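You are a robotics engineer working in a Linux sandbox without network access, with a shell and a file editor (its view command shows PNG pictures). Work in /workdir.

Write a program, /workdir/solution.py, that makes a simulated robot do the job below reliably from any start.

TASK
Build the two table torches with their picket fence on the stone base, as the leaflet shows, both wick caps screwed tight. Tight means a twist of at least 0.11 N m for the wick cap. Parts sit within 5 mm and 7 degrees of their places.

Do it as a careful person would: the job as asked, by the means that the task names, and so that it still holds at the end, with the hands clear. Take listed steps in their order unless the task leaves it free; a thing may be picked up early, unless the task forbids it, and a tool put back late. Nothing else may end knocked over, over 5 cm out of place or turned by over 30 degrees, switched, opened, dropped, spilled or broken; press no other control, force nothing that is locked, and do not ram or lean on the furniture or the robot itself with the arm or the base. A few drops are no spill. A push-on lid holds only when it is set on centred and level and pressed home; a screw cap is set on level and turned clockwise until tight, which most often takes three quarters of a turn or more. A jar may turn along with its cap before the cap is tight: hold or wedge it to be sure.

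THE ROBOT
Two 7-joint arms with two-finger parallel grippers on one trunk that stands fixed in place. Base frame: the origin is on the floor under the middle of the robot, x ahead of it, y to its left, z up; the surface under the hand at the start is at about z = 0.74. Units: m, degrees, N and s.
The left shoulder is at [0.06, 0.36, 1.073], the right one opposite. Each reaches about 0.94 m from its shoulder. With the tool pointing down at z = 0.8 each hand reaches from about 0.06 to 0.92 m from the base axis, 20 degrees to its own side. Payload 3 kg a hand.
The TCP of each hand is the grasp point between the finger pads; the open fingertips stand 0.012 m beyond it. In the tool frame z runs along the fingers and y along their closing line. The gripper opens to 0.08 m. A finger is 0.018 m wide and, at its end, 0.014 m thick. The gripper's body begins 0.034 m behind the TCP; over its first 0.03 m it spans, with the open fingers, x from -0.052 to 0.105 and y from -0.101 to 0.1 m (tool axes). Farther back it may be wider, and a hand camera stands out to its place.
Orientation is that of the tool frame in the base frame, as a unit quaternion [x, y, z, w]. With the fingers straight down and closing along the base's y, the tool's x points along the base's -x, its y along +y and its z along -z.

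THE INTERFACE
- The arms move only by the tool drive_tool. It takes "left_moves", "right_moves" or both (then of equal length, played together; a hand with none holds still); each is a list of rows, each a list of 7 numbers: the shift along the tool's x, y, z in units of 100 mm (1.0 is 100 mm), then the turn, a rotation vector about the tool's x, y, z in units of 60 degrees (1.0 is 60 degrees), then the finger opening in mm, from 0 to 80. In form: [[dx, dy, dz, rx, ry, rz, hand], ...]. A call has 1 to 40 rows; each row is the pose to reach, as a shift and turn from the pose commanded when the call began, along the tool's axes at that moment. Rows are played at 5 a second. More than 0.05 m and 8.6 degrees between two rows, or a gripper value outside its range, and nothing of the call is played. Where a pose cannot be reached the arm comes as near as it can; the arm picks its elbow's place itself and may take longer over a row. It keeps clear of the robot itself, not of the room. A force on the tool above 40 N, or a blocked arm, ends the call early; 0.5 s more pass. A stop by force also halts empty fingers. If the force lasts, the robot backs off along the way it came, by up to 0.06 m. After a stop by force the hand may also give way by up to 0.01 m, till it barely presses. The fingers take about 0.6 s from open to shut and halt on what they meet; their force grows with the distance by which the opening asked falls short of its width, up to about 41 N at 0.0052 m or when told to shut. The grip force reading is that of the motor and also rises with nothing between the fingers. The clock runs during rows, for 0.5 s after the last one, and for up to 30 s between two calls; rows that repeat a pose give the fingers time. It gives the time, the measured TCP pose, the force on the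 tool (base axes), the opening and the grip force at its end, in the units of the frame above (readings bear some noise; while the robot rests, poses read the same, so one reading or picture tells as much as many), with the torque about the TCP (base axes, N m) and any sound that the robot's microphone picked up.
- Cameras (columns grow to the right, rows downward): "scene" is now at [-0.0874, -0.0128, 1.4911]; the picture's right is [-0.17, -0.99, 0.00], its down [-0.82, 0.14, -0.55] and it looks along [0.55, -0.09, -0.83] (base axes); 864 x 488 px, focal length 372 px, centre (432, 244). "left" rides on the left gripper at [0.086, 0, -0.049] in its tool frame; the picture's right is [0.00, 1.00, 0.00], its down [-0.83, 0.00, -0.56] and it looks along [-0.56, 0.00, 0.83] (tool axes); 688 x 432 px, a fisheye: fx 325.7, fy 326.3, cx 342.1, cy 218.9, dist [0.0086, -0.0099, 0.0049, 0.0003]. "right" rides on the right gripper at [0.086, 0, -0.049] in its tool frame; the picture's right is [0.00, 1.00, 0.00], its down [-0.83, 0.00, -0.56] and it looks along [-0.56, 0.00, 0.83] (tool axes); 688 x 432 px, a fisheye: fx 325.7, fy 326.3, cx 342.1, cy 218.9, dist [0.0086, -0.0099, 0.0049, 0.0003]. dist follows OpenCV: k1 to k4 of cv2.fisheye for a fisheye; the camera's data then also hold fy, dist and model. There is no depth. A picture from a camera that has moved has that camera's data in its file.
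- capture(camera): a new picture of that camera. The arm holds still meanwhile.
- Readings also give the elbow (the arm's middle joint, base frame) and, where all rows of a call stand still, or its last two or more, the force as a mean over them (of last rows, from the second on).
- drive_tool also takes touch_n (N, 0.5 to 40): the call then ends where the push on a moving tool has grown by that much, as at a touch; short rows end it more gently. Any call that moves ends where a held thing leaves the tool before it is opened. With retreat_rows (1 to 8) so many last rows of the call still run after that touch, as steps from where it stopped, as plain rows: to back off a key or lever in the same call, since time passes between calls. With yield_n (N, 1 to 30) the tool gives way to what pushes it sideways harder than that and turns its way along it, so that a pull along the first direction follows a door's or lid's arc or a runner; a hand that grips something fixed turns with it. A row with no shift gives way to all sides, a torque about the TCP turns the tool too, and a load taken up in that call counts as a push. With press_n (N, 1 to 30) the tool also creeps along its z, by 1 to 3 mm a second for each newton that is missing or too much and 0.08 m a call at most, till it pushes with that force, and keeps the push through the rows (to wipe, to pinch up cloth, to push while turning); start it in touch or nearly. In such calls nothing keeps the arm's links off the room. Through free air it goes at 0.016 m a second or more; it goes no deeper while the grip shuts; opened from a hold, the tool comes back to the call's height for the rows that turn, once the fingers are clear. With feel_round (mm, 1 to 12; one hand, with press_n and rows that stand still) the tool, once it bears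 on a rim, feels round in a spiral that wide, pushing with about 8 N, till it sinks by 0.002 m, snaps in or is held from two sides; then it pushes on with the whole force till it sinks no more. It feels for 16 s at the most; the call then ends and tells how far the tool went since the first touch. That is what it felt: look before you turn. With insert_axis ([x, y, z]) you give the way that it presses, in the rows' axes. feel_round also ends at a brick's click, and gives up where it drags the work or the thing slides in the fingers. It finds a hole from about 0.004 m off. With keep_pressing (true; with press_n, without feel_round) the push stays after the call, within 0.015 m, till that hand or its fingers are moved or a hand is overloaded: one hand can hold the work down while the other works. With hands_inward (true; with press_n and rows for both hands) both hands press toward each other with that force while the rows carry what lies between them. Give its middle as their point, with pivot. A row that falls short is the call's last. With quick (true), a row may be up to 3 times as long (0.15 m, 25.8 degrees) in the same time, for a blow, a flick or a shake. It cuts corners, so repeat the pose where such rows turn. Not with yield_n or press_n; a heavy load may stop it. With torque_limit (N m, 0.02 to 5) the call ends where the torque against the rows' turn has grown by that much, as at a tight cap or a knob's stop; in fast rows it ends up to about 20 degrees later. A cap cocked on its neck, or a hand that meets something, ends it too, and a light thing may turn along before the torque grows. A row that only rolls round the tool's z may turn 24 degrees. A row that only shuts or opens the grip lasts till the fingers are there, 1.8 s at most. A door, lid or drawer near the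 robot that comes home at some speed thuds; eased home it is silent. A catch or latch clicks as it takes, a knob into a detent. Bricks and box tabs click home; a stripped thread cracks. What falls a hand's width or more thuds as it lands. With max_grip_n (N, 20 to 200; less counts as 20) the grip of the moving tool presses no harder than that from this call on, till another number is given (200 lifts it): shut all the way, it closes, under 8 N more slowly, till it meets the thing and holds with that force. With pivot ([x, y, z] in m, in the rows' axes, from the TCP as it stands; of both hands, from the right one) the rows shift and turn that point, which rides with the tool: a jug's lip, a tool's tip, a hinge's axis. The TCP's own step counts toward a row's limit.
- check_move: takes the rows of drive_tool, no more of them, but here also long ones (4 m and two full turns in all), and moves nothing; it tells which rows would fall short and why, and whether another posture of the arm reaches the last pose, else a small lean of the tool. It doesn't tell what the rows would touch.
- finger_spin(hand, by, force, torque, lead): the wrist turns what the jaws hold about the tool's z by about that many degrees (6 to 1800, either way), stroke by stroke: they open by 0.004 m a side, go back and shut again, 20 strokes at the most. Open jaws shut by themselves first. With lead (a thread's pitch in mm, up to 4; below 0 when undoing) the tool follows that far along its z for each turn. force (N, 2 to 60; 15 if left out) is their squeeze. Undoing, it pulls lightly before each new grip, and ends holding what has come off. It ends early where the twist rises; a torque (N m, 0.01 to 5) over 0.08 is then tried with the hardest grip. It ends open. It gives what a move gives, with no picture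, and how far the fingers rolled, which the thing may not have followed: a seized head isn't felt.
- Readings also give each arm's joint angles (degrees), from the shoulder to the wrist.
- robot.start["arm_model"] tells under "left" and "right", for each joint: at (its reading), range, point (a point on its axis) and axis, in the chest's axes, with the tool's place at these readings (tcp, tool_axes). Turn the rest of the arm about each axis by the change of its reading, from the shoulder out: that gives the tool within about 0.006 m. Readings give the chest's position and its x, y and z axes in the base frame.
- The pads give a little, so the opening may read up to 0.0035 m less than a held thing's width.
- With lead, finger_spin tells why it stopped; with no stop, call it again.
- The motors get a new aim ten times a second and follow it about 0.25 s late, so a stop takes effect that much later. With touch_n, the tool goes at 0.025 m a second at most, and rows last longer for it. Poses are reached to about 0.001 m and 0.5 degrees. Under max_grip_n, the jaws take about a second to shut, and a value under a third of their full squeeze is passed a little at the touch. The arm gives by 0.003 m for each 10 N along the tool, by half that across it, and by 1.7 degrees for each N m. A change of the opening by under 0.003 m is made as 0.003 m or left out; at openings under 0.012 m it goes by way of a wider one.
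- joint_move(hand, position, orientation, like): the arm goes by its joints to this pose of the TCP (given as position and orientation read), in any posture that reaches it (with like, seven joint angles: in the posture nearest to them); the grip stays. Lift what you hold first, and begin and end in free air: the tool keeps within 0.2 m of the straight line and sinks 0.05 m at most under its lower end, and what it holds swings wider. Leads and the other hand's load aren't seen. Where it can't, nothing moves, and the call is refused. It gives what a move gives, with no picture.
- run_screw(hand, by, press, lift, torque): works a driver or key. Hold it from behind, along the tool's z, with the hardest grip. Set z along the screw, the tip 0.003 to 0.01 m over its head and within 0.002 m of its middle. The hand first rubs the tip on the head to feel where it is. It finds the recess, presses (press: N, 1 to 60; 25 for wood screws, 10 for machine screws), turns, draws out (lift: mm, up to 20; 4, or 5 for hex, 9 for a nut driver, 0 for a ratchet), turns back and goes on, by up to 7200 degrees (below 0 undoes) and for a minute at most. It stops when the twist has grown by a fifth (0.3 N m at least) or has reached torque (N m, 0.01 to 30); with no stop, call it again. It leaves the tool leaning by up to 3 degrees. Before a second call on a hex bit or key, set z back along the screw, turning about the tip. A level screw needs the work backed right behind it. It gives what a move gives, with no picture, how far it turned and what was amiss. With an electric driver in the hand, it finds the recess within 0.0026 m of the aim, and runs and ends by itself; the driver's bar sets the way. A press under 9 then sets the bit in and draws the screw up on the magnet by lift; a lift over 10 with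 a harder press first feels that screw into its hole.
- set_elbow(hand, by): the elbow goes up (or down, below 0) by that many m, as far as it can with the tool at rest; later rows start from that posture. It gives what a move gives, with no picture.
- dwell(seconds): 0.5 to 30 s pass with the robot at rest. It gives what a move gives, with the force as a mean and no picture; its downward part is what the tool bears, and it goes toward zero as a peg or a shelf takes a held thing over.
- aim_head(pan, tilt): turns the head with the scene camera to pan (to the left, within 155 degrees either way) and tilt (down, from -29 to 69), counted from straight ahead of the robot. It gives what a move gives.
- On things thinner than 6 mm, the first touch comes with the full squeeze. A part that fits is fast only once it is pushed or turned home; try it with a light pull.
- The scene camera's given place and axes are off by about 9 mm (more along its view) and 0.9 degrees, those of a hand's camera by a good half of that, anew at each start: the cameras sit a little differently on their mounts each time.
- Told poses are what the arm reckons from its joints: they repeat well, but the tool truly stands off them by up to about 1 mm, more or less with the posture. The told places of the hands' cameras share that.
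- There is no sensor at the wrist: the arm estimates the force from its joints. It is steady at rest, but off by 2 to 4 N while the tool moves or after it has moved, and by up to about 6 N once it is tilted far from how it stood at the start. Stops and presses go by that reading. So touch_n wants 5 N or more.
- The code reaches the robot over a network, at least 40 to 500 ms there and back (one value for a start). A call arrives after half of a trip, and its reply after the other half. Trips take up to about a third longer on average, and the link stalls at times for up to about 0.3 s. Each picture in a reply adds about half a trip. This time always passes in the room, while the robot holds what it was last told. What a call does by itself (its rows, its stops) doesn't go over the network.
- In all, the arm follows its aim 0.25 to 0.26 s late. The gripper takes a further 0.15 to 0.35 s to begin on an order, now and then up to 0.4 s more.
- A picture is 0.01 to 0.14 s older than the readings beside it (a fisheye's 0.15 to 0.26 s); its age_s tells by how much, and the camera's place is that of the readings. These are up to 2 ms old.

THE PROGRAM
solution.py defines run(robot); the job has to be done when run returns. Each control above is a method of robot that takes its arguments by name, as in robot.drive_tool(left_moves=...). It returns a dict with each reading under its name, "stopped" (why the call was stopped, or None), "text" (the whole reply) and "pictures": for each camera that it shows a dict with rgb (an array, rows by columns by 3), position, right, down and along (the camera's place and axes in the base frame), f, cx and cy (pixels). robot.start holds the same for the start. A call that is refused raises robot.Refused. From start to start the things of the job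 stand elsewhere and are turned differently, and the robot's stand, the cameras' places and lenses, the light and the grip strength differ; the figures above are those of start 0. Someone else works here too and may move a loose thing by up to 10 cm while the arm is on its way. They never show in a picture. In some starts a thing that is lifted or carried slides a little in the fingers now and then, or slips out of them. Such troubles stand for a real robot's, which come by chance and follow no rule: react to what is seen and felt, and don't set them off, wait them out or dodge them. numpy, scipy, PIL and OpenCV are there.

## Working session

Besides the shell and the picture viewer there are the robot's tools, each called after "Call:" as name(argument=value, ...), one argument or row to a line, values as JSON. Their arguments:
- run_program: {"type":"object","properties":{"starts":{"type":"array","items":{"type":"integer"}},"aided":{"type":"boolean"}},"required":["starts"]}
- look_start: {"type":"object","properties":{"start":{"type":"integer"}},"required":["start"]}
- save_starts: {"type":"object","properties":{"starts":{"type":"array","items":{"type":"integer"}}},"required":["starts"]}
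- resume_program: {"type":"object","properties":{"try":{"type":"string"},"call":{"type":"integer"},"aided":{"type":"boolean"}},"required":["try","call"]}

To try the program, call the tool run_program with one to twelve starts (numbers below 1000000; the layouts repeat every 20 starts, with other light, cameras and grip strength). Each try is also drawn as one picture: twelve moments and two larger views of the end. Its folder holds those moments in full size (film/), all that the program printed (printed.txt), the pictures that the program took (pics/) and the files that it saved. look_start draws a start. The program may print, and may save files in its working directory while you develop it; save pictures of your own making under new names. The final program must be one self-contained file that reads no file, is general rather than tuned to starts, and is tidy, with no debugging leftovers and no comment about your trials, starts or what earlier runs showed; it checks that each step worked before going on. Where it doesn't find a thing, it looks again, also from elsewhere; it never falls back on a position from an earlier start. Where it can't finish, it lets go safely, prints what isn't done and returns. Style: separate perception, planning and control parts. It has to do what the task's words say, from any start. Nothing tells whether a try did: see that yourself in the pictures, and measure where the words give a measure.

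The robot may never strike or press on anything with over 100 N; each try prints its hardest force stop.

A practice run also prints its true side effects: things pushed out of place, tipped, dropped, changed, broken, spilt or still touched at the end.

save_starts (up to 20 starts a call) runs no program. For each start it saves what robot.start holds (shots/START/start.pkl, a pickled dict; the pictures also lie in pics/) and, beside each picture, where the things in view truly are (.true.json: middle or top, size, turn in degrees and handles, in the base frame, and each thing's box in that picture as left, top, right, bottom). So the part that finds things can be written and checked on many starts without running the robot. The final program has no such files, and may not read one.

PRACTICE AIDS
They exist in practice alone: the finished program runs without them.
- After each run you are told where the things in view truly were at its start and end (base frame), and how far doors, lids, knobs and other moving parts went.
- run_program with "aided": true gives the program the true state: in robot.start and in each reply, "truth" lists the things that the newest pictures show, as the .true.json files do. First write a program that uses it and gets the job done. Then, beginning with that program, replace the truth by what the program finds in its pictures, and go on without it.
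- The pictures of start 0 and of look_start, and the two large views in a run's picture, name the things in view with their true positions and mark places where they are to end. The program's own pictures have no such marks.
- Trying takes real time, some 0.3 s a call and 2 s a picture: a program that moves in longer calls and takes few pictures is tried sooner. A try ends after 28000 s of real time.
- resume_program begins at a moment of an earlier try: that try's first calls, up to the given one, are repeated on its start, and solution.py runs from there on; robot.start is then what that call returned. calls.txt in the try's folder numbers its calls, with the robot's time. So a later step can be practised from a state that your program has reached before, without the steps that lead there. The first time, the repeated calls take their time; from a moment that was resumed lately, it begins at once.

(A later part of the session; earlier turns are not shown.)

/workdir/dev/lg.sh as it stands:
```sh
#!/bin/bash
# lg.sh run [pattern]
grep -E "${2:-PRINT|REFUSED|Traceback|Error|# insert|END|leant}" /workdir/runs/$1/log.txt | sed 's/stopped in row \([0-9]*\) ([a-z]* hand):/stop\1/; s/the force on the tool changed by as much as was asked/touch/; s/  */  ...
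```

Call:
run_program(
  starts=[500,502,505,506,508,510,511,514,516,517,518,519],
)

```text
start 500: the program ran to its end; ended at 908 s after 344 calls; force stops 0; side effects: none; picture: runs/026_start500/film.png
truly, at the start (base frame, m): small picket fence middle [0.316, 0.067, 0.779], turned -76.0 degrees; bamboo cane middle [0.398, 0.288, 0.816], turned -88.0 degrees; torch basket middle [0.321, 0.275, 0.784], turned -9.0 degrees; torch canister middle [0.552, -0.244, 0.773], turned -41.0 degrees; bamboo cane middle [0.401, 0.224, 0.816], turned -88.0 degrees; torch basket middle [0.541, 0.221, 0.784], turned 168.0 degrees; torch canister middle [0.376, -0.29, 0.773], turned 103.0 degrees; wick cap middle [0.359, -0.41, 0.756], turned 6.0 degrees; wick cap middle [0.492, -0.394, 0.756], turned 177.0 degrees; pink rugby ball middle [0.6, 0.36, 0.796], turned -87.0 degrees; leaflet middle [0.729, -0.26, 0.873], turned -87.0 degrees; cane holder middle [0.399, 0.256, 0.755], turned -88.0 degrees; torch base stone middle [0.45, -0.02, 0.758], turned -90.0 degrees
truly, at the end (base frame, m): small picket fence middle [0.447, -0.02, 0.815], turned -90.0 degrees; bamboo cane middle [0.45, -0.09, 0.818], turned -91.0 degrees; torch basket middle [0.45, 0.051, 0.91], turned -9.0 degrees; torch canister middle [0.45, 0.05, 0.944], turned -44.0 degrees; bamboo cane middle [0.45, 0.05, 0.818], turned -34.0 degrees; torch basket middle [0.449, -0.089, 0.91], turned 152.0 degrees; torch canister middle [0.449, -0.09, 0.944], turned 79.0 degrees; wick cap middle [0.45, 0.05, 0.983], turned 25.0 degrees; wick cap middle [0.449, -0.09, 0.983], turned 176.0 degrees; pink rugby ball middle [0.6, 0.36, 0.796], turned -87.0 degrees; cane holder middle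 [0.399, 0.256, 0.755], turned -87.0 degrees; leaflet middle [0.729, -0.26, 0.873], turned -87.0 degrees
Trying to fit the right canister: stopped in row 6 (right hand): the held thing left the tool; the commanded pose is now the measured one.
Both torches are built and their caps are tight.

start 502: the program ran to its end; ended at 813 s after 332 calls; force stops 0; side effects: none; picture: runs/026_start502/film.png
truly, at the start (base frame, m): small picket fence middle [0.499, 0.037, 0.779], turned -86.0 degrees; bamboo cane middle [0.576, 0.343, 0.816], turned -75.0 degrees; torch basket middle [0.467, 0.247, 0.784], turned -113.0 degrees; torch canister middle [0.54, -0.204, 0.773], turned -143.0 degrees; bamboo cane middle [0.592, 0.281, 0.816], turned -75.0 degrees; torch basket middle [0.498, 0.47, 0.784], turned 70.0 degrees; torch canister middle [0.534, -0.311, 0.773], turned -3.0 degrees; wick cap middle [0.696, -0.211, 0.756], turned 167.0 degrees; wick cap middle [0.614, -0.194, 0.756], turned -146.0 degrees; cane holder middle [0.584, 0.312, 0.755], turned -75.0 degrees; pink rugby ball middle [0.75, 0.41, 0.796], turned -87.0 degrees; torch base stone middle [0.6, 0.03, 0.758], turned -90.0 degrees; leaflet middle [0.911, -0.264, 0.873], turned -104.0 degrees
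truly, at the end (base frame, m): small picket fence middle [0.598, 0.03, 0.815], turned -90.0 degrees; bamboo cane middle [0.6, -0.04, 0.818], turned -78.0 degrees; torch basket middle [0.599, 0.1, 0.91], turned -112.0 degrees; torch canister middle [0.601, -0.041, 0.944], turned -142.0 degrees; bamboo cane middle [0.6, 0.1, 0.818], turned -11.0 degrees; torch basket middle [0.601, -0.04, 0.91], turned 70.0 degrees; torch canister middle [0.6, 0.1, 0.944], turned 168.0 degrees; wick cap middle [0.6, 0.1, 0.983], turned 167.0 degrees; wick cap middle [0.601, -0.041, 0.983], turned 155.0 degrees; cane holder middle [0.584, 0.312, 0.755], turned -75.0 degrees; pink rugby ball middle [0.75, 0.41, 0.796], turned -87.0 degrees; leaflet middle [0.911, -0.264, 0.873], turned -104.0 degrees
Trying to fit the left canister: the canister is no longer where it was.
Both torches are built and their caps are tight.

start 505: the program ran to its end; ended at 775 s after 300 calls; force stops 0; side effects: none; picture: runs/026_start505/film.png
truly, at the start (base frame, m): small picket fence middle [0.317, -0.017, 0.779], turned -84.0 degrees; bamboo cane middle [0.57, 0.193, 0.816], turned -76.0 degrees; torch basket middle [0.469, 0.385, 0.784], turned 37.0 degrees; torch canister middle [0.449, -0.251, 0.773], turned -29.0 degrees; bamboo cane middle [0.586, 0.131, 0.816], turned -76.0 degrees; torch basket middle [0.398, 0.228, 0.784], turned -69.0 degrees; torch canister middle [0.521, -0.294, 0.773], turned -91.0 degrees; wick cap middle [0.545, -0.16, 0.756], turned 35.0 degrees; wick cap middle [0.385, -0.326, 0.756], turned -141.0 degrees; cane holder middle [0.578, 0.162, 0.755], turned -76.0 degrees; torch base stone middle [0.45, -0.02, 0.758], turned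 -90.0 degrees; leaflet middle [0.74, -0.314, 0.873], turned -85.0 degrees; pink rugby ball middle [0.6, 0.36, 0.796], turned -87.0 degrees
truly, at the end (base frame, m): small picket fence middle [0.448, -0.02, 0.815], turned -90.0 degrees; bamboo cane middle [0.45, -0.09, 0.818], turned -90.0 degrees; torch basket middle [0.451, 0.049, 0.91], turned 36.0 degrees; torch canister middle [0.449, -0.089, 0.944], turned -29.0 degrees; bamboo cane middle [0.45, 0.05, 0.818], turned -136.0 degrees; torch basket middle [0.449, -0.09, 0.91], turned -83.0 degrees; torch canister middle [0.45, 0.05, 0.944], turned -92.0 degrees; wick cap middle [0.449, -0.089, 0.983], turned 35.0 degrees; wick cap middle [0.45, 0.05, 0.983], turned -135.0 degrees; pink rugby ball middle [0.6, 0.36, 0.796], turned -87.0 degrees; leaflet middle [0.74, -0.314, 0.873], turned -85.0 degrees; cane holder middle [0.578, 0.162, 0.755], turned -76.0 degrees
Both torches are built and their caps are tight.

start 506: the program ran to its end; ended at 853 s after 367 calls; force stops 0; side effects: none; picture: runs/026_start506/film.png
truly, at the start (base frame, m): small picket fence middle [0.48, -0.018, 0.779], turned -84.0 degrees; bamboo cane middle [0.603, 0.275, 0.816], turned -82.0 degrees; torch basket middle [0.468, 0.227, 0.784], turned 69.0 degrees; torch canister middle [0.549, -0.22, 0.773], turned 161.0 degrees; bamboo cane middle [0.611, 0.212, 0.816], turned -82.0 degrees; torch basket middle [0.552, 0.419, 0.784], turned -70.0 degrees; torch canister middle [0.444, -0.253, 0.773], turned -42.0 degrees; wick cap middle [0.628, -0.235, 0.756], turned 158.0 degrees; wick cap middle [0.512, -0.309, 0.756], turned 49.0 degrees; cane holder middle [0.607, 0.244, 0.755], turned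 -82.0 degrees; torch base stone middle [0.6, 0.03, 0.758], turned -90.0 degrees; pink rugby ball middle [0.75, 0.41, 0.796], turned -87.0 degrees; leaflet middle [0.838, -0.267, 0.873], turned -79.0 degrees
truly, at the end (base frame, m): small picket fence middle [0.598, 0.029, 0.815], turned -90.0 degrees; bamboo cane middle [0.601, -0.04, 0.818], turned -80.0 degrees; torch basket middle [0.599, 0.1, 0.91], turned 68.0 degrees; torch canister middle [0.6, 0.099, 0.944], turned 161.0 degrees; bamboo cane middle [0.6, 0.1, 0.818], turned -23.0 degrees; torch basket middle [0.601, -0.04, 0.91], turned -45.0 degrees; torch canister middle [0.601, -0.04, 0.944], turned -46.0 degrees; wick cap middle [0.601, -0.04, 0.983], turned 158.0 degrees; wick cap middle [0.6, 0.099, 0.983], turned 26.0 degrees; pink rugby ball middle [0.75, 0.41, 0.796], turned -87.0 degrees; cane holder middle [0.607, 0.244, 0.755], turned -82.0 degrees; leaflet middle [0.838, -0.267, 0.873], turned -79.0 degrees
Trying to fit the right basket: stopped in row 9 (left hand): the held thing left the tool; the commanded pose is now the measured one.
Trying to fit the left cap: stopped in row 7 (right hand): the held thing left the tool; the commanded pose is now the measured one.
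Both torches are built and their caps are tight.

start 508: the program ran to its end; ended at 869 s after 301 calls; force stops 0; side effects: none; picture: runs/026_start508/film.png
truly, at the start (base frame, m): small picket fence middle [0.409, -0.089, 0.779], turned -97.0 degrees; bamboo cane middle [0.441, 0.238, 0.816], turned -106.0 degrees; torch basket middle [0.531, 0.289, 0.784], turned 57.0 degrees; torch canister middle [0.376, -0.273, 0.773], turned -90.0 degrees; bamboo cane middle [0.423, 0.176, 0.816], turned -106.0 degrees; torch basket middle [0.533, 0.435, 0.784], turned 36.0 degrees; torch canister middle [0.585, -0.232, 0.773], turned 48.0 degrees; wick cap middle [0.463, -0.233, 0.756], turned 180.0 degrees; wick cap middle [0.503, -0.289, 0.756], turned 65.0 degrees; cane holder middle [0.432, 0.207, 0.755], turned -106.0 degrees; leaflet middle [0.803, -0.182, 0.873], turned -98.0 degrees; torch base stone middle [0.55, 0.03, 0.758], turned -90.0 degrees; pink rugby ball middle [0.7, 0.41, 0.796], turned -87.0 degrees
truly, at the end (base frame, m): small picket fence middle [0.548, 0.03, 0.815], turned -90.0 degrees; bamboo cane middle [0.549, 0.1, 0.818], turned -150.0 degrees; torch basket middle [0.549, 0.1, 0.91], turned 58.0 degrees; torch canister middle [0.549, 0.1, 0.944], turned -14.0 degrees; bamboo cane middle [0.55, -0.04, 0.818], turned -103.0 degrees; torch basket middle [0.55, -0.039, 0.91], turned 38.0 degrees; torch canister middle [0.549, -0.039, 0.944], turned 48.0 degrees; wick cap middle [0.549, 0.1, 0.983], turned -165.0 degrees; wick cap middle [0.549, -0.039, 0.983], turned 41.0 degrees; pink rugby ball middle [0.7, 0.41, 0.796], turned -87.0 degrees; cane holder middle [0.432, 0.207, 0.755], turned -106.0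 degrees; leaflet middle [0.803, -0.182, 0.873], turned -98.0 degrees
Both torches are built and their caps are tight.

start 510: the program ran to its end; ended at 1101 s after 422 calls; force stops 0; side effects: none; picture: runs/026_start510/film.png
truly, at the start (base frame, m): small picket fence middle [0.365, 0.051, 0.779], turned -83.0 degrees; bamboo cane middle [0.437, 0.358, 0.816], turned -83.0 degrees; torch basket middle [0.486, 0.212, 0.784], turned 98.0 degrees; torch canister middle [0.492, -0.368, 0.773], turned 122.0 degrees; bamboo cane middle [0.444, 0.294, 0.816], turned -83.0 degrees; torch basket middle [0.351, 0.243, 0.784], turned -12.0 degrees; torch canister middle [0.571, -0.171, 0.773], turned -79.0 degrees; wick cap middle [0.472, -0.142, 0.756], turned 148.0 degrees; wick cap middle [0.426, -0.286, 0.756], turned -84.0 degrees; pink rugby ball middle [0.65, 0.41, 0.796], turned -87.0 degrees; cane holder middle [0.44, 0.326, 0.755], turned -83.0 degrees; torch base stone middle [0.5, 0.03, 0.758], turned -90.0 degrees; leaflet middle [0.776, -0.177, 0.873], turned -92.0 degrees
truly, at the end (base frame, m): small picket fence middle [0.498, 0.03, 0.815], turned -90.0 degrees; bamboo cane middle [0.5, -0.04, 0.818], turned -79.0 degrees; torch basket middle [0.501, 0.1, 0.91], turned 52.0 degrees; torch canister middle [0.5, -0.04, 0.944], turned 74.0 degrees; bamboo cane middle [0.5, 0.1, 0.818], turned -22.0 degrees; torch basket middle [0.5, -0.04, 0.91], turned -102.0 degrees; torch canister middle [0.5, 0.1, 0.944], turned -64.0 degrees; wick cap middle [0.5, -0.04, 0.983], turned 84.0 degrees; wick cap middle [0.5, 0.1, 0.983], turned -99.0 degrees; pink rugby ball middle [0.65, 0.41, 0.796], turned -87.0 degrees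; cane holder middle [0.44, 0.326, 0.755], turned -83.0 degrees; leaflet middle [0.776, -0.177, 0.873], turned -92.0 degrees
Trying to fit the right canister: the canister is no longer where it was.
Trying to fit the right canister: stopped in row 8 (right hand): the held thing left the tool; the commanded pose is now the measured one.
Trying to fit the right canister: the canister is no longer where it was.
Both torches are built and their caps are tight.

start 511: the program ran to its end; ended at 878 s after 328 calls; force stops 0; side effects: none; picture: runs/026_start511/film.png
truly, at the start (base frame, m): small picket fence middle [0.417, -0.028, 0.779], turned -88.0 degrees; bamboo cane middle [0.657, 0.147, 0.816], turned -75.0 degrees; torch basket middle [0.401, 0.199, 0.784], turned -95.0 degrees; torch canister middle [0.488, -0.251, 0.773], turned -94.0 degrees; bamboo cane middle [0.674, 0.085, 0.816], turned -75.0 degrees; torch basket middle [0.516, 0.312, 0.784], turned 50.0 degrees; torch canister middle [0.558, -0.283, 0.773], turned -138.0 degrees; wick cap middle [0.588, -0.196, 0.756], turned -179.0 degrees; wick cap middle [0.426, -0.168, 0.756], turned 64.0 degrees; torch base stone middle [0.55, -0.02, 0.758], turned -90.0 degrees; leaflet middle [0.823, -0.203, 0.873], turned -89.0 degrees; cane holder middle [0.666, 0.116, 0.755], turned -75.0 degrees; pink rugby ball middle [0.7, 0.36, 0.796], turned -87.0 degrees
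truly, at the end (base frame, m): small picket fence middle [0.548, -0.021, 0.815], turned -90.0 degrees; bamboo cane middle [0.55, -0.09, 0.818], turned -103.0 degrees; torch basket middle [0.549, 0.05, 0.91], turned -94.0 degrees; torch canister middle [0.55, -0.09, 0.944], turned -94.0 degrees; bamboo cane middle [0.55, 0.05, 0.818], turned -136.0 degrees; torch basket middle [0.55, -0.09, 0.91], turned 49.0 degrees; torch canister middle [0.551, 0.05, 0.944], turned -137.0 degrees; wick cap middle [0.55, -0.09, 0.983], turned 106.0 degrees; wick cap middle [0.551, 0.05, 0.983], turned 63.0 degrees; pink rugby ball middle [0.7, 0.36, 0.796], turned -87.0 degrees; leaflet middle [0.823, -0.203, 0.873], turned -89.0 degrees; cane holder middle [0.666, 0.116, 0.755], turned -75.0 degrees
Trying to fit the picket fence: the fence is no longer where it was.
Both torches are built and their caps are tight.

start 514: the program ran to its end; ended at 710 s after 287 calls; force stops 0; side effects: none; picture: runs/026_start514/film.png
truly, at the start (base frame, m): small picket fence middle [0.482, -0.091, 0.779], turned -82.0 degrees; bamboo cane middle [0.641, 0.263, 0.816], turned -58.0 degrees; torch basket middle [0.603, 0.395, 0.784], turned 157.0 degrees; torch canister middle [0.615, -0.298, 0.773], turned -16.0 degrees; bamboo cane middle [0.675, 0.209, 0.816], turned -58.0 degrees; torch basket middle [0.503, 0.374, 0.784], turned 18.0 degrees; torch canister middle [0.606, -0.222, 0.773], turned 52.0 degrees; wick cap middle [0.506, -0.262, 0.756], turned -66.0 degrees; wick cap middle [0.448, -0.301, 0.756], turned 68.0 degrees; cane holder middle [0.658, 0.236, 0.755], turned -58.0 degrees; pink rugby ball middle [0.75, 0.41, 0.796], turned -87.0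 degrees; torch base stone middle [0.6, 0.03, 0.758], turned -90.0 degrees
truly, at the end (base frame, m): small picket fence middle [0.598, 0.031, 0.815], turned -90.0 degrees; bamboo cane middle [0.6, 0.1, 0.818], turned -57.0 degrees; torch basket middle [0.621, 0.336, 0.774], turned -176.0 degrees; torch canister middle [0.615, -0.298, 0.773], turned -16.0 degrees; bamboo cane middle [0.601, -0.04, 0.818], turned -89.0 degrees; torch basket middle [0.601, 0.1, 0.91], turned 16.0 degrees; torch canister middle [0.606, -0.222, 0.773], turned 52.0 degrees; wick cap middle [0.506, -0.262, 0.756], turned -66.0 degrees; wick cap middle [0.448, -0.301, 0.756], turned 68.0 degrees; pink rugby ball middle [0.75, 0.41, 0.796], turned -87.0 degrees; cane holder middle [0.658, 0.236, 0.755], turned -58.0 degrees; leaflet middle [0.904, -0.251, 0.873], turned -99.0 degrees
Trying to fit the right basket: stopped in row 8 (left hand): the held thing left the tool; the commanded pose is now the measured one.
Trying to fit the right basket: there is no clear way for the basket.
Trying to fit the right basket: there is no clear way for the basket.
Trying to fit the right basket: there is no clear way for the basket.
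Trying to fit the right basket: there is no clear way for the basket.
Trying to fit the right basket: there is no clear way for the basket.
Trying to fit the right basket: there is no clear way for the basket.
Trying to fit the right basket: there is no clear way for the basket.
Not done: fit the right basket, fit the left canister, fit the right canister, fit the left cap, tighten the left cap, fit the right cap, tighten the right cap.

start 516: the program ran to its end; ended at 790 s after 298 calls; force stops 0; side effects: none; picture: runs/026_start516/film.png
truly, at the start (base frame, m): small picket fence middle [0.476, -0.005, 0.779], turned -96.0 degrees; bamboo cane middle [0.617, 0.33, 0.816], turned -96.0 degrees; torch basket middle [0.522, 0.303, 0.784], turned 71.0 degrees; torch canister middle [0.601, -0.178, 0.773], turned -14.0 degrees; bamboo cane middle [0.611, 0.266, 0.816], turned -96.0 degrees; torch basket middle [0.45, 0.197, 0.784], turned -171.0 degrees; torch canister middle [0.479, -0.373, 0.773], turned -39.0 degrees; wick cap middle [0.452, -0.252, 0.756], turned -137.0 degrees; wick cap middle [0.628, -0.288, 0.756], turned -146.0 degrees; cane holder middle [0.614, 0.298, 0.755], turned -96.0 degrees; pink rugby ball middle [0.75, 0.41, 0.796], turned -87.0 degrees; torch base stone middle [0.6, 0.03, 0.758], turned -90.0 degrees; leaflet middle [0.913, -0.233, 0.873], turned -76.0 degrees
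truly, at the end (base frame, m): small picket fence middle [0.598, 0.03, 0.815], turned -90.0 degrees; bamboo cane middle [0.6, -0.04, 0.818], turned -101.0 degrees; torch basket middle [0.599, -0.04, 0.91], turned 71.0 degrees; torch canister middle [0.6, -0.04, 0.944], turned -59.0 degrees; bamboo cane middle [0.6, 0.1, 0.818], turned -143.0 degrees; torch basket middle [0.601, 0.101, 0.91], turned -171.0 degrees; torch canister middle [0.6, 0.1, 0.944], turned -129.0 degrees; wick cap middle [0.6, -0.04, 0.983], turned -137.0 degrees; wick cap middle [0.6, 0.1, 0.983], turned 169.0 degrees; cane holder middle [0.614, 0.298, 0.755], turned -96.0 degrees; pink rugby ball middle [0.75, 0.41, 0.796], turned -87.0 degrees; leaflet middle [0.913, -0.233, 0.873], turned -76.0 degrees
Both torches are built and their caps are tight.

start 517: the program ran to its end; ended at 1096 s after 420 calls; force stops 0; side effects: none; picture: runs/026_start517/film.png
truly, at the start (base frame, m): small picket fence middle [0.381, -0.097, 0.779], turned 79.0 degrees; bamboo cane middle [0.485, 0.357, 0.816], turned -89.0 degrees; torch basket middle [0.66, 0.175, 0.784], turned -58.0 degrees; torch canister middle [0.571, -0.279, 0.773], turned -95.0 degrees; bamboo cane middle [0.487, 0.293, 0.816], turned -89.0 degrees; torch basket middle [0.393, 0.315, 0.784], turned 150.0 degrees; torch canister middle [0.437, -0.358, 0.773], turned 116.0 degrees; wick cap middle [0.539, -0.138, 0.756], turned -28.0 degrees; wick cap middle [0.508, -0.257, 0.756], turned 24.0 degrees; leaflet middle [0.738, -0.231, 0.873], turned -84.0 degrees; torch base stone middle [0.5, 0.03, 0.758], turned -90.0 degrees; cane holder middle [0.486, 0.325, 0.755], turned -89.0 degrees;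 pink rugby ball middle [0.65, 0.41, 0.796], turned -87.0 degrees
truly, at the end (base frame, m): small picket fence middle [0.498, 0.03, 0.815], turned -90.0 degrees; bamboo cane middle [0.501, -0.04, 0.818], turned -84.0 degrees; torch basket middle [0.5, 0.101, 0.91], turned -102.0 degrees; torch canister middle [0.501, -0.04, 0.944], turned -165.0 degrees; bamboo cane middle [0.5, 0.101, 0.818], turned -32.0 degrees; torch basket middle [0.501, -0.04, 0.91], turned 138.0 degrees; torch canister middle [0.501, 0.101, 0.944], turned 57.0 degrees; wick cap middle [0.501, -0.04, 0.983], turned -118.0 degrees; wick cap middle [0.501, 0.1, 0.983], turned 25.0 degrees; pink rugby ball middle [0.65, 0.41, 0.796], turned -87.0 degrees; cane holder middle [0.486, 0.325, 0.755], turned -89.0 degrees; leaflet middle [0.738, -0.231, 0.873], turned -84.0 degrees
Trying to fit the right basket: the hand met something on its way to the basket.
Trying to fit the left canister: stopped in row 17 (right hand): the held thing left the tool; the commanded pose is now the measured one.
Trying to fit the left canister: stopped in row 7 (right hand): the held thing left the tool; the commanded pose is now the measured one.
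Both torches are built and their caps are tight.

start 518: the program ran to its end; ended at 872 s after 327 calls; force stops 0; side effects: none; picture: runs/026_start518/film.png
truly, at the start (base frame, m): small picket fence middle [0.637, -0.007, 0.779], turned -99.0 degrees; bamboo cane middle [0.76, 0.267, 0.816], turned -76.0 degrees; torch basket middle [0.624, 0.199, 0.784], turned 130.0 degrees; torch canister middle [0.73, -0.271, 0.773], turned 24.0 degrees; bamboo cane middle [0.775, 0.205, 0.816], turned -76.0 degrees; torch basket middle [0.632, 0.297, 0.784], turned 2.0 degrees; torch canister middle [0.596, -0.256, 0.773], turned -98.0 degrees; wick cap middle [0.723, -0.199, 0.756], turned 39.0 degrees; wick cap middle [0.642, -0.181, 0.756], turned 178.0 degrees; cane holder middle [0.768, 0.236, 0.755], turned -76.0 degrees; torch base stone middle [0.75, -0.02, 0.758], turned -90.0 degrees
truly, at the end (base frame, m): small picket fence middle [0.748, -0.021, 0.815], turned -90.0 degrees; bamboo cane middle [0.751, -0.09, 0.818], turned -79.0 degrees; torch basket middle [0.751, -0.089, 0.91], turned 69.0 degrees; torch canister middle [0.751, -0.089, 0.944], turned 54.0 degrees; bamboo cane middle [0.75, 0.05, 0.818], turned -11.0 degrees; torch basket middle [0.75, 0.05, 0.91], turned 3.0 degrees; torch canister middle [0.749, 0.05, 0.944], turned -99.0 degrees; wick cap middle [0.749, 0.051, 0.983], turned -36.0 degrees; wick cap middle [0.751, -0.089, 0.983], turned 178.0 degrees; cane holder middle [0.768, 0.236, 0.755], turned -76.0 degrees
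Trying to fit the left basket: the basket is no longer where it was.
Both torches are built and their caps are tight.

start 519: the program ran to its end; ended at 927 s after 370 calls; force stops 0; side effects: none; picture: runs/026_start519/film.png
truly, at the start (base frame, m): small picket fence middle [0.449, 0.081, 0.779], turned -94.0 degrees; bamboo cane middle [0.623, 0.286, 0.816], turned -91.0 degrees; torch basket middle [0.614, 0.426, 0.784], turned 43.0 degrees; torch canister middle [0.521, -0.164, 0.773], turned 164.0 degrees; bamboo cane middle [0.622, 0.222, 0.816], turned -91.0 degrees; torch basket middle [0.505, 0.293, 0.784], turned -12.0 degrees; torch canister middle [0.695, -0.179, 0.773], turned -136.0 degrees; wick cap middle [0.548, -0.295, 0.756], turned 36.0 degrees; wick cap middle [0.568, -0.4, 0.756], turned -153.0 degrees; cane holder middle [0.622, 0.254, 0.755], turned -91.0 degrees; pink rugby ball middle [0.749, 0.412, 0.796], turned -88.0 degrees; torch base stone middle [0.6, 0.03, 0.758], turned -90.0 degrees; leaflet middle [0.913, -0.204, 0.873], turned -75.0 degrees
truly, at the end (base frame, m): small picket fence middle [0.598, 0.03, 0.815], turned -90.0 degrees; bamboo cane middle [0.6, -0.04, 0.818], turned -91.0 degrees; torch basket middle [0.6, 0.101, 0.91], turned 43.0 degrees; torch canister middle [0.6, 0.1, 0.944], turned 163.0 degrees; bamboo cane middle [0.6, 0.1, 0.818], turned -15.0 degrees; torch basket middle [0.6, -0.04, 0.91], turned -16.0 degrees; torch canister middle [0.6, -0.04, 0.944], turned -135.0 degrees; wick cap middle [0.6, 0.1, 0.983], turned -9.0 degrees; wick cap middle [0.6, -0.04, 0.983], turned -49.0 degrees; pink rugby ball middle [0.749, 0.412, 0.796], turned -88.0 degrees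; cane holder middle [0.622, 0.254, 0.755], turned -91.0 degrees
Trying to fit the picket fence: stopped in row 5 (left hand): the held thing left the tool; the commanded pose is now the measured one.
Trying to fit the left basket: stopped in row 5 (left hand): the held thing left the tool; the commanded pose is now the measured one.
Both torches are built and their caps are tight.
```

```bash
cd /workdir/dev; for r in 514 517 519; do echo == $r; ./lg.sh 026_start$r '# (way_to|ready|find_parts|lowest|map_room)|PRINT|END|as much|set_e' 230 | head -60; done
```

```text
== 514
[29 49] # find_parts ['cane 7,18', 'cane 4,23', 'fence -12,-12', 'basket -10,34', 'basket 0,37', 'canister 2,-33', 'canister 1,-25', 'cap -9,-29', 'cap -15,-33'] cpu 4.9
[29 49] # map_room (3181, True, array([-545., 645.]), None) cpu 2.8
[29 49] # way_to_seat l cane at [ 4. 23.] l0 y0 p0 sk0 o44 -> [-0. 7.] l0 y0 p0 z0.870 cost 1.22 via 00 cpu 2.0
[34 76] # lowest_carry 0.925 cpu 0.1
[43 94] l drive T p=[600. 99.9 870.5] yaw 0.1 pit 0.9 w=18.9 F=[-0.5, 4.3, 1.4] j=[-2, 28, 28, 117, -20, 40, 40] stop19 touch
[44 95] l drive T p=[600.3 99.9 870.5] yaw 0.1 pit 0.8 w=18.9 F=[-0.2, 3.9, 0.3] j=[-1, 28, 28, 116, -20, 40, 40] stop4 touch
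[49 105] # way_to_seat l cane at [ 7. 18.] l0 y30 p0 sk0 o44 -> [-0. -7.] l0 y0 p0 z0.870 cost 1.03 via 00 cpu 0.6
[54 116] # lowest_carry 1.015 cpu 0.1
[63 137] l drive T p=[599.4 -40.3 870.8] yaw -0.1 pit 1.4 w=19.2 F=[0.7, 2.8, 1.9] j=[11, 39, 29, 99, -25, 47, 52] stop18 touch
[64 139] l drive T p=[599.5 -40.3 870.7] yaw -0.1 pit 1.4 w=19.2 F=[0.7, 2.9, 2.0] j=[11, 39, 29, 99, -25, 47, 52] stop4 touch
[70 150] # way_to_seat r fence at [-12. -12.] l0 y98 p0 sk0 o30 -> [0. 0.] l0 y89 p0 z0.846 cost 2.48 via 00 cpu 0.1
[75 162] # lowest_carry 0.976 cpu 0.1
[84 185] r drive T p=[579.6 31.2 846.3] yaw 90.2 pit 0.0 w=3.5 F=[-0.6, 0.2, 0.0] j=[12, 38, 28, 103, -24, 45, -39] stop35 touch
[85 187] r drive T p=[579.8 31.3 846.3] yaw 90.2 pit 0.0 w=3.5 F=[-1.3, -0.4, -0.5] j=[12, 38, 28, 103, -24, 45, -39] stop3 touch
[91 199] # way_to_seat l basket at [-10. 35.] l0 y0 p0 sk0 o75 -> [-0. 7.] l0 y0 p0 z0.936 cost 0.34 via 00 cpu 2.1
[96 212] # lowest_carry 0.976 cpu 0.0
[105 232] l drive T p=[602. 99.9 936.7] yaw -0.2 pit -0.3 w=51.0 F=[1.8, 2.7, 1.1] j=[-6, 22, 34, 114, -16, 48, 36] stop19 touch
[106 234] l drive T p=[603.1 99.4 936.8] yaw -0.2 pit -0.3 w=51.0 F=[2.7, 3.1, 1.7] j=[-6, 22, 33, 114, -16, 48, 36] stop4 touch
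[111 243] # way_to_seat l basket at [ 0. 37.] l0 y0 p0 sk0 o75 -> [ 0. -7.] l0 y0 p0 z0.936 cost 0.45 via 00 cpu 0.4
[116 254] # lowest_carry 1.051 cpu 0.1
[118 259] PRINT Trying to fit the right basket: stop8 the held thing left the tool; the commanded pose is now the measured one.
[145 305] # find_parts ['canister 2,-33', 'canister 1,-25', 'cap -9,-29', 'cap -15,-33', 'basket lean 61 hd 105 z 0 2,31'] cpu 21.3
[145 305] # map_room (3231, True, array([-540., 645.]), None) cpu 3.7
[145 305] # ready ('basket', None) cpu 0.2
[145 305] # ready ('basket', None) cpu 0.2
[145 305] PRINT Trying to fit the right basket: there is no clear way for the basket.
[169 371] # find_parts ['canister 2,-33', 'canister 1,-25', 'cap -9,-29', 'cap -15,-33', 'basket lean 59 hd 100 z 0 2,31'] cpu 35.6
[169 371] # map_room (3208, True, array([-540., 645.]), None) cpu 3.6
[169 371] # ready ('basket', None) cpu 0.3
[169 371] # ready ('basket', None) cpu 0.2
[169 371] PRINT Trying to fit the right basket: there is no clear way for the basket.
[192 440] # find_parts ['canister 2,-33', 'canister 1,-25', 'cap -9,-29', 'cap -15,-33', 'basket lean 60 hd 101 z 0 2,31'] cpu 52.6
[192 440] # map_room (3207, True, array([-540., 645.]), None) cpu 3.6
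[192 440] # ready ('basket', None) cpu 0.2
[192 440] # ready ('basket', None) cpu 0.2
[192 440] PRINT Trying to fit the right basket: there is no clear way for the basket.
[216 511] # find_parts ['canister 2,-33', 'canister 1,-25', 'cap -9,-29', 'cap -15,-33', 'basket lean 60 hd 106 z 0 2,31'] cpu 18.9
[216 511] # map_room (3214, True, array([-545., 645.]), None) cpu 3.5
[216 511] # ready ('basket', None) cpu 0.2
[216 511] # ready ('basket', None) cpu 0.3
[216 511] PRINT Trying to fit the right basket: there is no clear way for the basket.
[240 575] # find_parts ['canister 2,-33', 'canister 1,-25', 'cap -9,-29', 'cap -15,-33', 'basket lean 61 hd 106 z 0 2,31'] cpu 20.4
[240 575] # map_room (3209, True, array([-545., 645.]), None) cpu 3.5
[240 575] # ready ('basket', None) cpu 0.2
[240 575] # ready ('basket', None) cpu 0.2
[240 575] PRINT Trying to fit the right basket: there is no clear way for the basket.
[263 639] # find_parts ['canister 2,-33', 'canister 1,-25', 'cap -9,-29', 'cap -15,-33', 'basket lean 60 hd 105 z 0 2,31'] cpu 45.9
[263 639] # map_room (3219, True, array([-540., 645.]), None) cpu 3.7
[263 639] # ready ('basket', None) cpu 0.2
[263 639] # ready ('basket', None) cpu 0.2
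[263 639] PRINT Trying to fit the right basket: there is no clear way for the basket.
[287 710] # find_parts ['canister 2,-33', 'canister 1,-25', 'cap -9,-29', 'cap -15,-33', 'basket lean 61 hd 105 z 0 2,31'] cpu 18.5
[287 710] # map_room (3211, True, array([-540., 645.]), None) cpu 3.4
[287 710] # ready ('basket', None) cpu 0.2
[287 710] # ready ('basket', None) cpu 0.2
[287 710] PRINT Trying to fit the right basket: there is no clear way for the basket.
[287 710] PRINT Not done: fit the right basket, fit the left canister, fit the right canister, fit the left cap, tighten the left cap, fit the right cap, tighten the right cap.
[287 710] END cpu 270
== 517
[28 42] # find_parts ['cane -2,33', 'cane -1,26', 'fence -12,-13', 'basket -11,29', 'basket 16,15', 'canister 7,-31', 'canister -6,-39', 'cap 4,-17', 'cap 1,-29'] cpu 4.6
[28 42] # map_room (3233, True, array([-565., 620.]), None) cpu 3.3
[28 42] # way_to_seat l cane at [-1. 26.] l0 y-60 p0 sk0 o44 -> [-0. 7.] l0 y0 p0 z0.870 cost 0.64 via 00 cpu 2.0
[33 75] # lowest_carry 0.925 cpu 0.0
[42 92] l drive T p=[500.2 100.8 870.2] yaw -0.6 pit 1.0 w=19.1 F=[-0.6, 0.5, 0.5] j=[3, 15, 26, 136, -14, 31, 40] stop19 touch
[43 93] l drive T p=[500.4 100.5 870.2] yaw -0.6 pit 1.0 w=19.0 F=[-0.5, 1.1, 0.6] j=[3, 15, 26, 136, -14, 31, 40] stop4 touch
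[49 103] # way_to_seat l cane at [-2. 33.] l0 y0 p0 sk0 o44 -> [ 0. -7.] l0 y0 p0 z0.870 cost 0.34 via 00 cpu 0.6
[54 113] # lowest_carry 1.030 cpu 0.1
[63 133] l drive T p=[500.3 -39.5 870.2] yaw 0.2 pit 0.6 w=19.1 F=[0.0, -0.3, 1.5] j=[5, 30, 38, 117, -29, 42, 62] stop21 touch
[64 135] l drive T p=[500.3 -39.6 870.1] yaw 0.2 pit 0.6 w=19.1 F=[-0.3, -0.1, 1.8] j=[5, 30, 38, 117, -29, 42, 62] stop4 touch
[69 144] # way_to_seat r fence at [-12. -13.] l0 y-100 p0 sk0 o30 -> [0. 0.] l0 y90 p0 z0.846 cost 3.02 via 10 cpu 0.2
[74 157] # lowest_carry 0.991 cpu 0.3
[84 183] r drive T p=[479.9 30.7 847.1] yaw 90.0 pit 0.3 w=3.5 F=[-1.8, 0.1, 0.2] j=[-10, 40, 54, 119, -46, 45, -17] stop33 touch
[85 184] r drive T p=[480.3 30.3 847.2] yaw 90.2 pit 0.2 w=3.5 F=[-3.6, -0.3, 1.2] j=[-10, 40, 54, 119, -46, 45, -18] stop3 touch
[93 196] # way_to_seat l basket at [16. 15.] l0 y45 p24 sk0 o75 -> [0. 7.] l0 y0 p24 z0.936 cost 2.39 via 10 cpu 19.7
[98 228] # lowest_carry 0.991 cpu 0.0
[107 246] l drive T p=[502.4 99.1 936. ] yaw 0.3 pit 23.9 w=50.9 F=[-0.5, 0.6, 1.5] j=[-66, -12, 98, 147, -11, 12, 45] stop18 touch
[108 248] l drive T p=[502.8 100.4 936.2] yaw 0.3 pit 23.9 w=50.9 F=[-0.3, 0.1, 0.9] j=[-66, -11, 98, 147, -11, 12, 45] stop3 touch
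[113 256] # way_to_seat l basket at [-11. 29.] l0 y0 p-12 sk0 o75 -> [ 0. -7.] l0 y-15 p-12 z0.936 cost 1.03 via 00 cpu 1.1
[116 264] l drive T p=[394.2 315.5 841.8] yaw 0.1 pit -12.0 w=74.9 F=[-1.6, 1.9, 1.3] j=[-22, -1, 30, 160, 4, 33, 4] stop14 touch
[117 265] l drive T p=[395.1 314.1 841.4] yaw 0.1 pit -11.8 w=74.9 F=[-0.3, 1.4, 4.6] j=[-22, -1, 30, 160, 3, 33, 5] stop3 touch
[117 265] PRINT Trying to fit the right basket: the hand met something on its way to the basket.
[143 305] # find_parts ['basket -12,34', 'canister 7,-31', 'canister -6,-39', 'cap 1,-29', 'cap 4,-17'] cpu 2.8
[143 305] # map_room (3337, True, array([-565., 620.]), None) cpu 4.2
[143 305] # way_to_seat l basket at [-12. 34.] l0 y0 p-12 sk0 o75 -> [ 0. -7.] l0 y-15 p-12 z0.936 cost 1.02 via 00 cpu 0.7
[148 324] # lowest_carry 1.051 cpu 0.1
[157 346] l drive T p=[504.4 -41.5 936.4] yaw -15.0 pit -11.9 w=52.4 F=[-1.1, 0.4, 0.9] j=[2, 31, 44, 105, -17, 64, 38] stop18 touch
[158 347] l drive T p=[504. -40. 936.1] yaw -15.0 pit -11.8 w=52.4 F=[-1.4, 0.6, 0.4] j=[1, 30, 44, 106, -16, 63, 37] stop4 touch
[163 356] # way_to_seat r canister at [ 7. -31.] l0 y45 p0 sk0 o64 -> [-0. 7.] l0 y15 p0 z0.965 cost 0.73 via 00 cpu 4.4
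[168 370] # lowest_carry 1.035 cpu 0.1
[170 377] PRINT Trying to fit the left canister: stop17 the held thing left the tool; the commanded pose is now the measured one.
[196 416] # find_parts ['canister -6,-39', 'cap 1,-29', 'cap 4,-17', 'canister lean 94 hd 152 z 0 10,-33'] cpu 10.4
[196 416] # map_room (3303, True, array([-565., 620.]), None) cpu 3.7
[196 416] # ready ('canister', 'r canister at [ 10. -33.] l94 y2 p0 sk30 o73 -> [-12. -24.] l94 y62 p0 z0.762 cost 4.28 via 00') cpu 32.5
[201 457] # lowest_carry 0.952 cpu 0.2
[204 465] PRINT Trying to fit the left canister: stop7 the held thing left the tool; the commanded pose is now the measured one.
[230 506] # find_parts ['canister -6,-39', 'cap 1,-29', 'cap 4,-17', 'canister lean 90 hd -121 z 0 -5,-28'] cpu 9.8
[230 506] # map_room (3344, True, array([-565., 620.]), None) cpu 3.5
[230 506] # ready ('canister', 'r canister at [ -5. -28.] l90 y223 p24 sk15 o66 -> [-12. -24.] l5 y105 p-61 z0.774 cost 5.27 via 00') cpu 4.7
[236 542] # lowest_carry 0.814 cpu 0.1
[247 569] # way_to_seat r canister at [ -6. -39.] l0 y105 p0 sk0 o64 -> [-0. 7.] l0 y45 p0 z0.965 cost 0.87 via 00 cpu 3.9
[252 584] # lowest_carry 1.035 cpu 0.1
[261 606] r drive T p=[500.9 101.1 966.8] yaw 45.4 pit 0.7 w=40.6 F=[0.4, -0.3, 1.1] j=[15, 25, 35, 105, -18, 54, 12] stop22 touch
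[262 608] r drive T p=[501.2 101. 966.7] yaw 45.3 pit 0.7 w=40.6 F=[0.4, -0.6, 0.6] j=[15, 25, 35, 105, -18, 54, 12] stop4 touch
[268 618] # way_to_seat r canister at [-12. -24.] l0 y30 p0 sk0 o64 -> [ 0. -7.] l0 y0 p0 z0.965 cost 0.49 via 00 cpu 0.8
[273 628] # lowest_carry 1.035 cpu 0.1
[282 649] r drive T p=[503.5 -38.9 966.6] yaw 0.6 pit 0.7 w=40.7 F=[-0.3, -0.3, 1.0] j=[-18, 12, 55, 126, -15, 47, 46] stop22 touch
[283 650] r drive T p=[502.3 -39.4 966.5] yaw 0.5 pit 0.7 w=40.7 F=[0.7, 0.1, 0.2] j=[-19, 12, 56, 126, -14, 47, 45] stop3 touch
[289 659] # way_to_seat r cap at [ 1. -29.] l0 y0 p0 sk0 o54 -> [-0. 7.] l0 y0 p0 z0.991 cost 0.44 via 00 cpu 3.3
[294 673] # lowest_carry 1.016 cpu 0.0
[303 692] r drive T p=[503.1 100.2 991.2] yaw -0.2 pit -0.1 w=30.6 F=[-0.2, 0.4, 0.0, 0.02, 0.08] j=[6, 27, 46, 102, -23, 60, 60] stop12 touch
[304 694] r drive T p=[502.8 100.1 991.2] yaw -0.2 pit 0.2 w=30.6 F=[0.6, 0.3, 1.0, 0.03, 0.05] j=[6, 27, 46, 103, -22, 60, 60] stop5 touch
[350 887] # way_to_seat r cap at [ 4. -17.] l0 y90 p0 sk0 o54 -> [-0. -7.] l0 y0 p0 z0.991 cost 1.26 via 00 cpu 0.9
[355 900] # lowest_carry 1.016 cpu 0.0
[364 919] r drive T p=[502.4 -38.3 991.5] yaw 0.2 pit 0.2 w=30.8 F=[-0.4, 0.2, 1.9, 0.1, 0.1] j=[3, 6, 34, 124, -5, 50, 40] stop11 touch
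[365 921] r drive T p=[502.4 -38.4 991.4] yaw 0.2 pit 0.2 w=30.8 F=[-0.6, 0.1, 2.2, 0.16, 0.08] j=[3, 6, 34, 124, -5, 50, 40] stop6 touch
[420 1096] PRINT Both torches are built and their caps are tight.
[420 1096] END cpu 146
== 519
[29 43] # find_parts ['cane 2,26', 'cane 2,19', 'fence -15,5', 'basket 1,40', 'basket -9,26', 'canister 10,-21', 'canister -8,-19', 'cap -3,-43', 'cap -5,-32'] cpu 7.4
[29 43] # map_room (3224, True, array([-540., 650.]), None) cpu 2.9
[29 43] # way_to_seat l cane at [ 2. 19.] l0 y-75 p0 sk0 o44 -> [-0. 7.] l0 y0 p0 z0.870 cost 0.76 via 00 cpu 2.3
[34 74] # lowest_carry 0.940 cpu 0.1
[43 91] l drive T p=[600.2 100. 870.3] yaw -0.5 pit 1.5 w=19.2 F=[-1.3, 2.0, -0.3] j=[8, 26, 18, 118, -13, 37, 34] stop21 touch
[44 93] l drive T p=[600.7 99.7 870.2] yaw -0.5 pit 1.1 w=19.2 F=[-2.1, 1.2, 0.1] j=[8, 26, 18, 117, -13, 38, 34] stop4 touch
[50 103] # way_to_seat l cane at [ 2. 26.] l0 y0 p0 sk0 o44 -> [ 0. -7.] l0 y0 p0 z0.870 cost 0.35 via 00 cpu 0.6
[55 113] # lowest_carry 1.030 cpu 0.1
[64 132] l drive T p=[599.8 -40.4 871. ] yaw -0.3 pit 1.0 w=19.2 F=[-1.8, 1.7, 1.2] j=[11, 39, 30, 98, -26, 49, 52] stop20 touch
[65 134] l drive T p=[599. -39.7 870.7] yaw -0.5 pit 1.3 w=19.2 F=[-3.1, 1.3, 1.1] j=[11, 39, 30, 99, -26, 48, 52] stop3 touch
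[70 142] # way_to_seat l fence at [-15. 5.] l0 y-94 p0 sk0 o30 -> [0. 0.] l0 y-89 p0 z0.846 cost 2.61 via 00 cpu 0.2
[75 154] # lowest_carry 0.976 cpu 0.1
[78 161] PRINT Trying to fit the picket fence: stop5 the held thing left the tool; the commanded pose is now the measured one.
[106 204] # find_parts ['fence -8,3', 'basket 1,40', 'basket -9,26', 'canister 10,-21', 'canister -8,-19', 'cap -3,-43', 'cap -5,-32'] cpu 5.1
[106 204] # map_room (3287, True, array([-540., 650.]), None) cpu 3.7
[106 204] # way_to_seat l fence at [-8. 3.] l0 y-92 p0 sk0 o30 -> [0. 0.] l0 y-89 p0 z0.846 cost 5.59 via 00 cpu 0.2
[111 226] # lowest_carry 0.976 cpu 0.1
[120 246] l drive T p=[579. 30.2 845.5] yaw -90.0 pit 0.1 w=3.3 F=[-2.2, 1.8, 1.5] j=[5, 34, 28, 112, -23, 41, -43] stop35 touch
[121 248] l drive T p=[579.1 29.8 845.5] yaw -90.0 pit 0.1 w=3.3 F=[-2.2, 2.9, 1.5] j=[5, 34, 28, 112, -23, 41, -43] stop3 touch
[126 257] # way_to_seat l basket at [-9. 26.] l0 y0 p0 sk0 o75 -> [-0. 7.] l0 y0 p0 z0.936 cost 0.35 via 00 cpu 2.0
[131 268] # lowest_carry 0.976 cpu 0.0
[133 272] PRINT Trying to fit the left basket: stop5 the held thing left the tool; the commanded pose is now the measured one.
[160 312] # find_parts ['basket 1,40', 'basket -10,27', 'canister 10,-21', 'canister -8,-19', 'cap -3,-43', 'cap -5,-32'] cpu 3.0
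[160 312] # map_room (3278, True, array([-540., 650.]), None) cpu 4.0
[160 312] # way_to_seat l basket at [ 1. 40.] l0 y0 p0 sk0 o75 -> [-0. 7.] l0 y0 p0 z0.936 cost 0.38 via 00 cpu 2.3
[165 333] # lowest_carry 0.976 cpu 0.0
[174 352] l drive T p=[600.6 99.6 935.7] yaw 0.1 pit 0.5 w=51.1 F=[-1.2, 3.0, 0.7] j=[-3, 21, 30, 115, -15, 47, 36] stop19 touch
[175 353] l drive T p=[599.6 100.2 935.9] yaw 0.1 pit 0.5 w=51.1 F=[0.0, 2.5, 1.5] j=[-3, 21, 30, 116, -14, 47, 36] stop3 touch
[181 362] # way_to_seat l basket at [-10. 27.] l0 y0 p0 sk0 o75 -> [ 0. -7.] l0 y0 p0 z0.936 cost 0.45 via 00 cpu 0.8
[186 373] # lowest_carry 1.051 cpu 0.1
[195 393] l drive T p=[601.2 -40.8 936.4] yaw 0.1 pit 0.5 w=50.7 F=[-1.7, 0.8, 2.1] j=[4, 36, 38, 96, -26, 56, 52] stop19 touch
[196 395] l drive T p=[601.1 -40.3 936.3] yaw 0.1 pit 0.5 w=50.7 F=[-1.3, 2.0, 1.7] j=[4, 36, 38, 96, -26, 56, 52] stop5 touch
[201 404] # way_to_seat r canister at [ -8. -19.] l0 y0 p0 sk0 o64 -> [-0. 7.] l0 y0 p0 z0.966 cost 0.40 via 00 cpu 3.0
[206 416] # lowest_carry 1.036 cpu 0.1
[215 437] r drive T p=[599.2 99.8 968.2] yaw -0.1 pit 1.5 w=40.0 F=[-0.6, -0.8, 0.4] j=[12, 40, 38, 85, -27, 63, 55] stop24 touch
[221 448] # way_to_seat r canister at [ 10. -21.] l0 y0 p0 sk0 o64 -> [-0. -7.] l0 y0 p0 z0.966 cost 0.40 via 00 cpu 0.8
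[226 458] # lowest_carry 1.036 cpu 0.0
[235 478] r drive T p=[602. -40.5 966.2] yaw 0.0 pit 0.5 w=40.7 F=[-1.2, 0.6, 0.9] j=[-4, 24, 38, 107, -18, 54, 42] stop24 touch
[236 480] r drive T p=[602. -40.1 966.1] yaw 0.0 pit 0.5 w=40.7 F=[-1.0, 1.7, 1.3] j=[-4, 24, 37, 107, -18, 53, 42] stop5 touch
[241 488] # way_to_seat r cap at [ -5. -32.] l0 y60 p0 sk0 o54 -> [0. 7.] l0 y15 p0 z0.992 cost 0.70 via 00 cpu 8.1
[246 508] # lowest_carry 1.016 cpu 0.0
[255 527] r drive T p=[599.5 100.3 991.5] yaw 15.3 pit 0.0 w=30.7 F=[-1.7, -0.3, 0.6, -0.09, -0.27] j=[18, 36, 30, 83, -18, 65, 35] stop12 touch
[256 528] r drive T p=[599.9 99.8 991.4] yaw 15.3 pit 0.3 w=30.7 F=[-1.2, -0.6, -0.1, -0.08, -0.1] j=[18, 36, 29, 83, -19, 65, 35] stop5 touch
[303 725] # way_to_seat r cap at [ -3. -43.] l0 y-105 p12 sk0 o54 -> [-0. -7.] l0 y0 p12 z0.992 cost 3.04 via 00 cpu 2.6
[308 740] # lowest_carry 1.016 cpu 0.0
[317 759] r drive T p=[602.7 -38.6 990.9] yaw 0.1 pit 9.6 w=30.7 F=[-2.0, 0.2, 2.0, 0.02, -0.15] j=[42, 15, -11, 113, -3, 43, 33] stop11 touch
[318 761] r drive T p=[602.7 -39. 990.8] yaw 0.1 pit 9.6 w=30.7 F=[-1.4, -0.1, 1.7, 0.01, -0.12] j=[42, 15, -11, 114, -3, 43, 33] stop6 touch
[370 927] PRINT Both torches are built and their caps are tight.
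[370 927] END cpu 71
```

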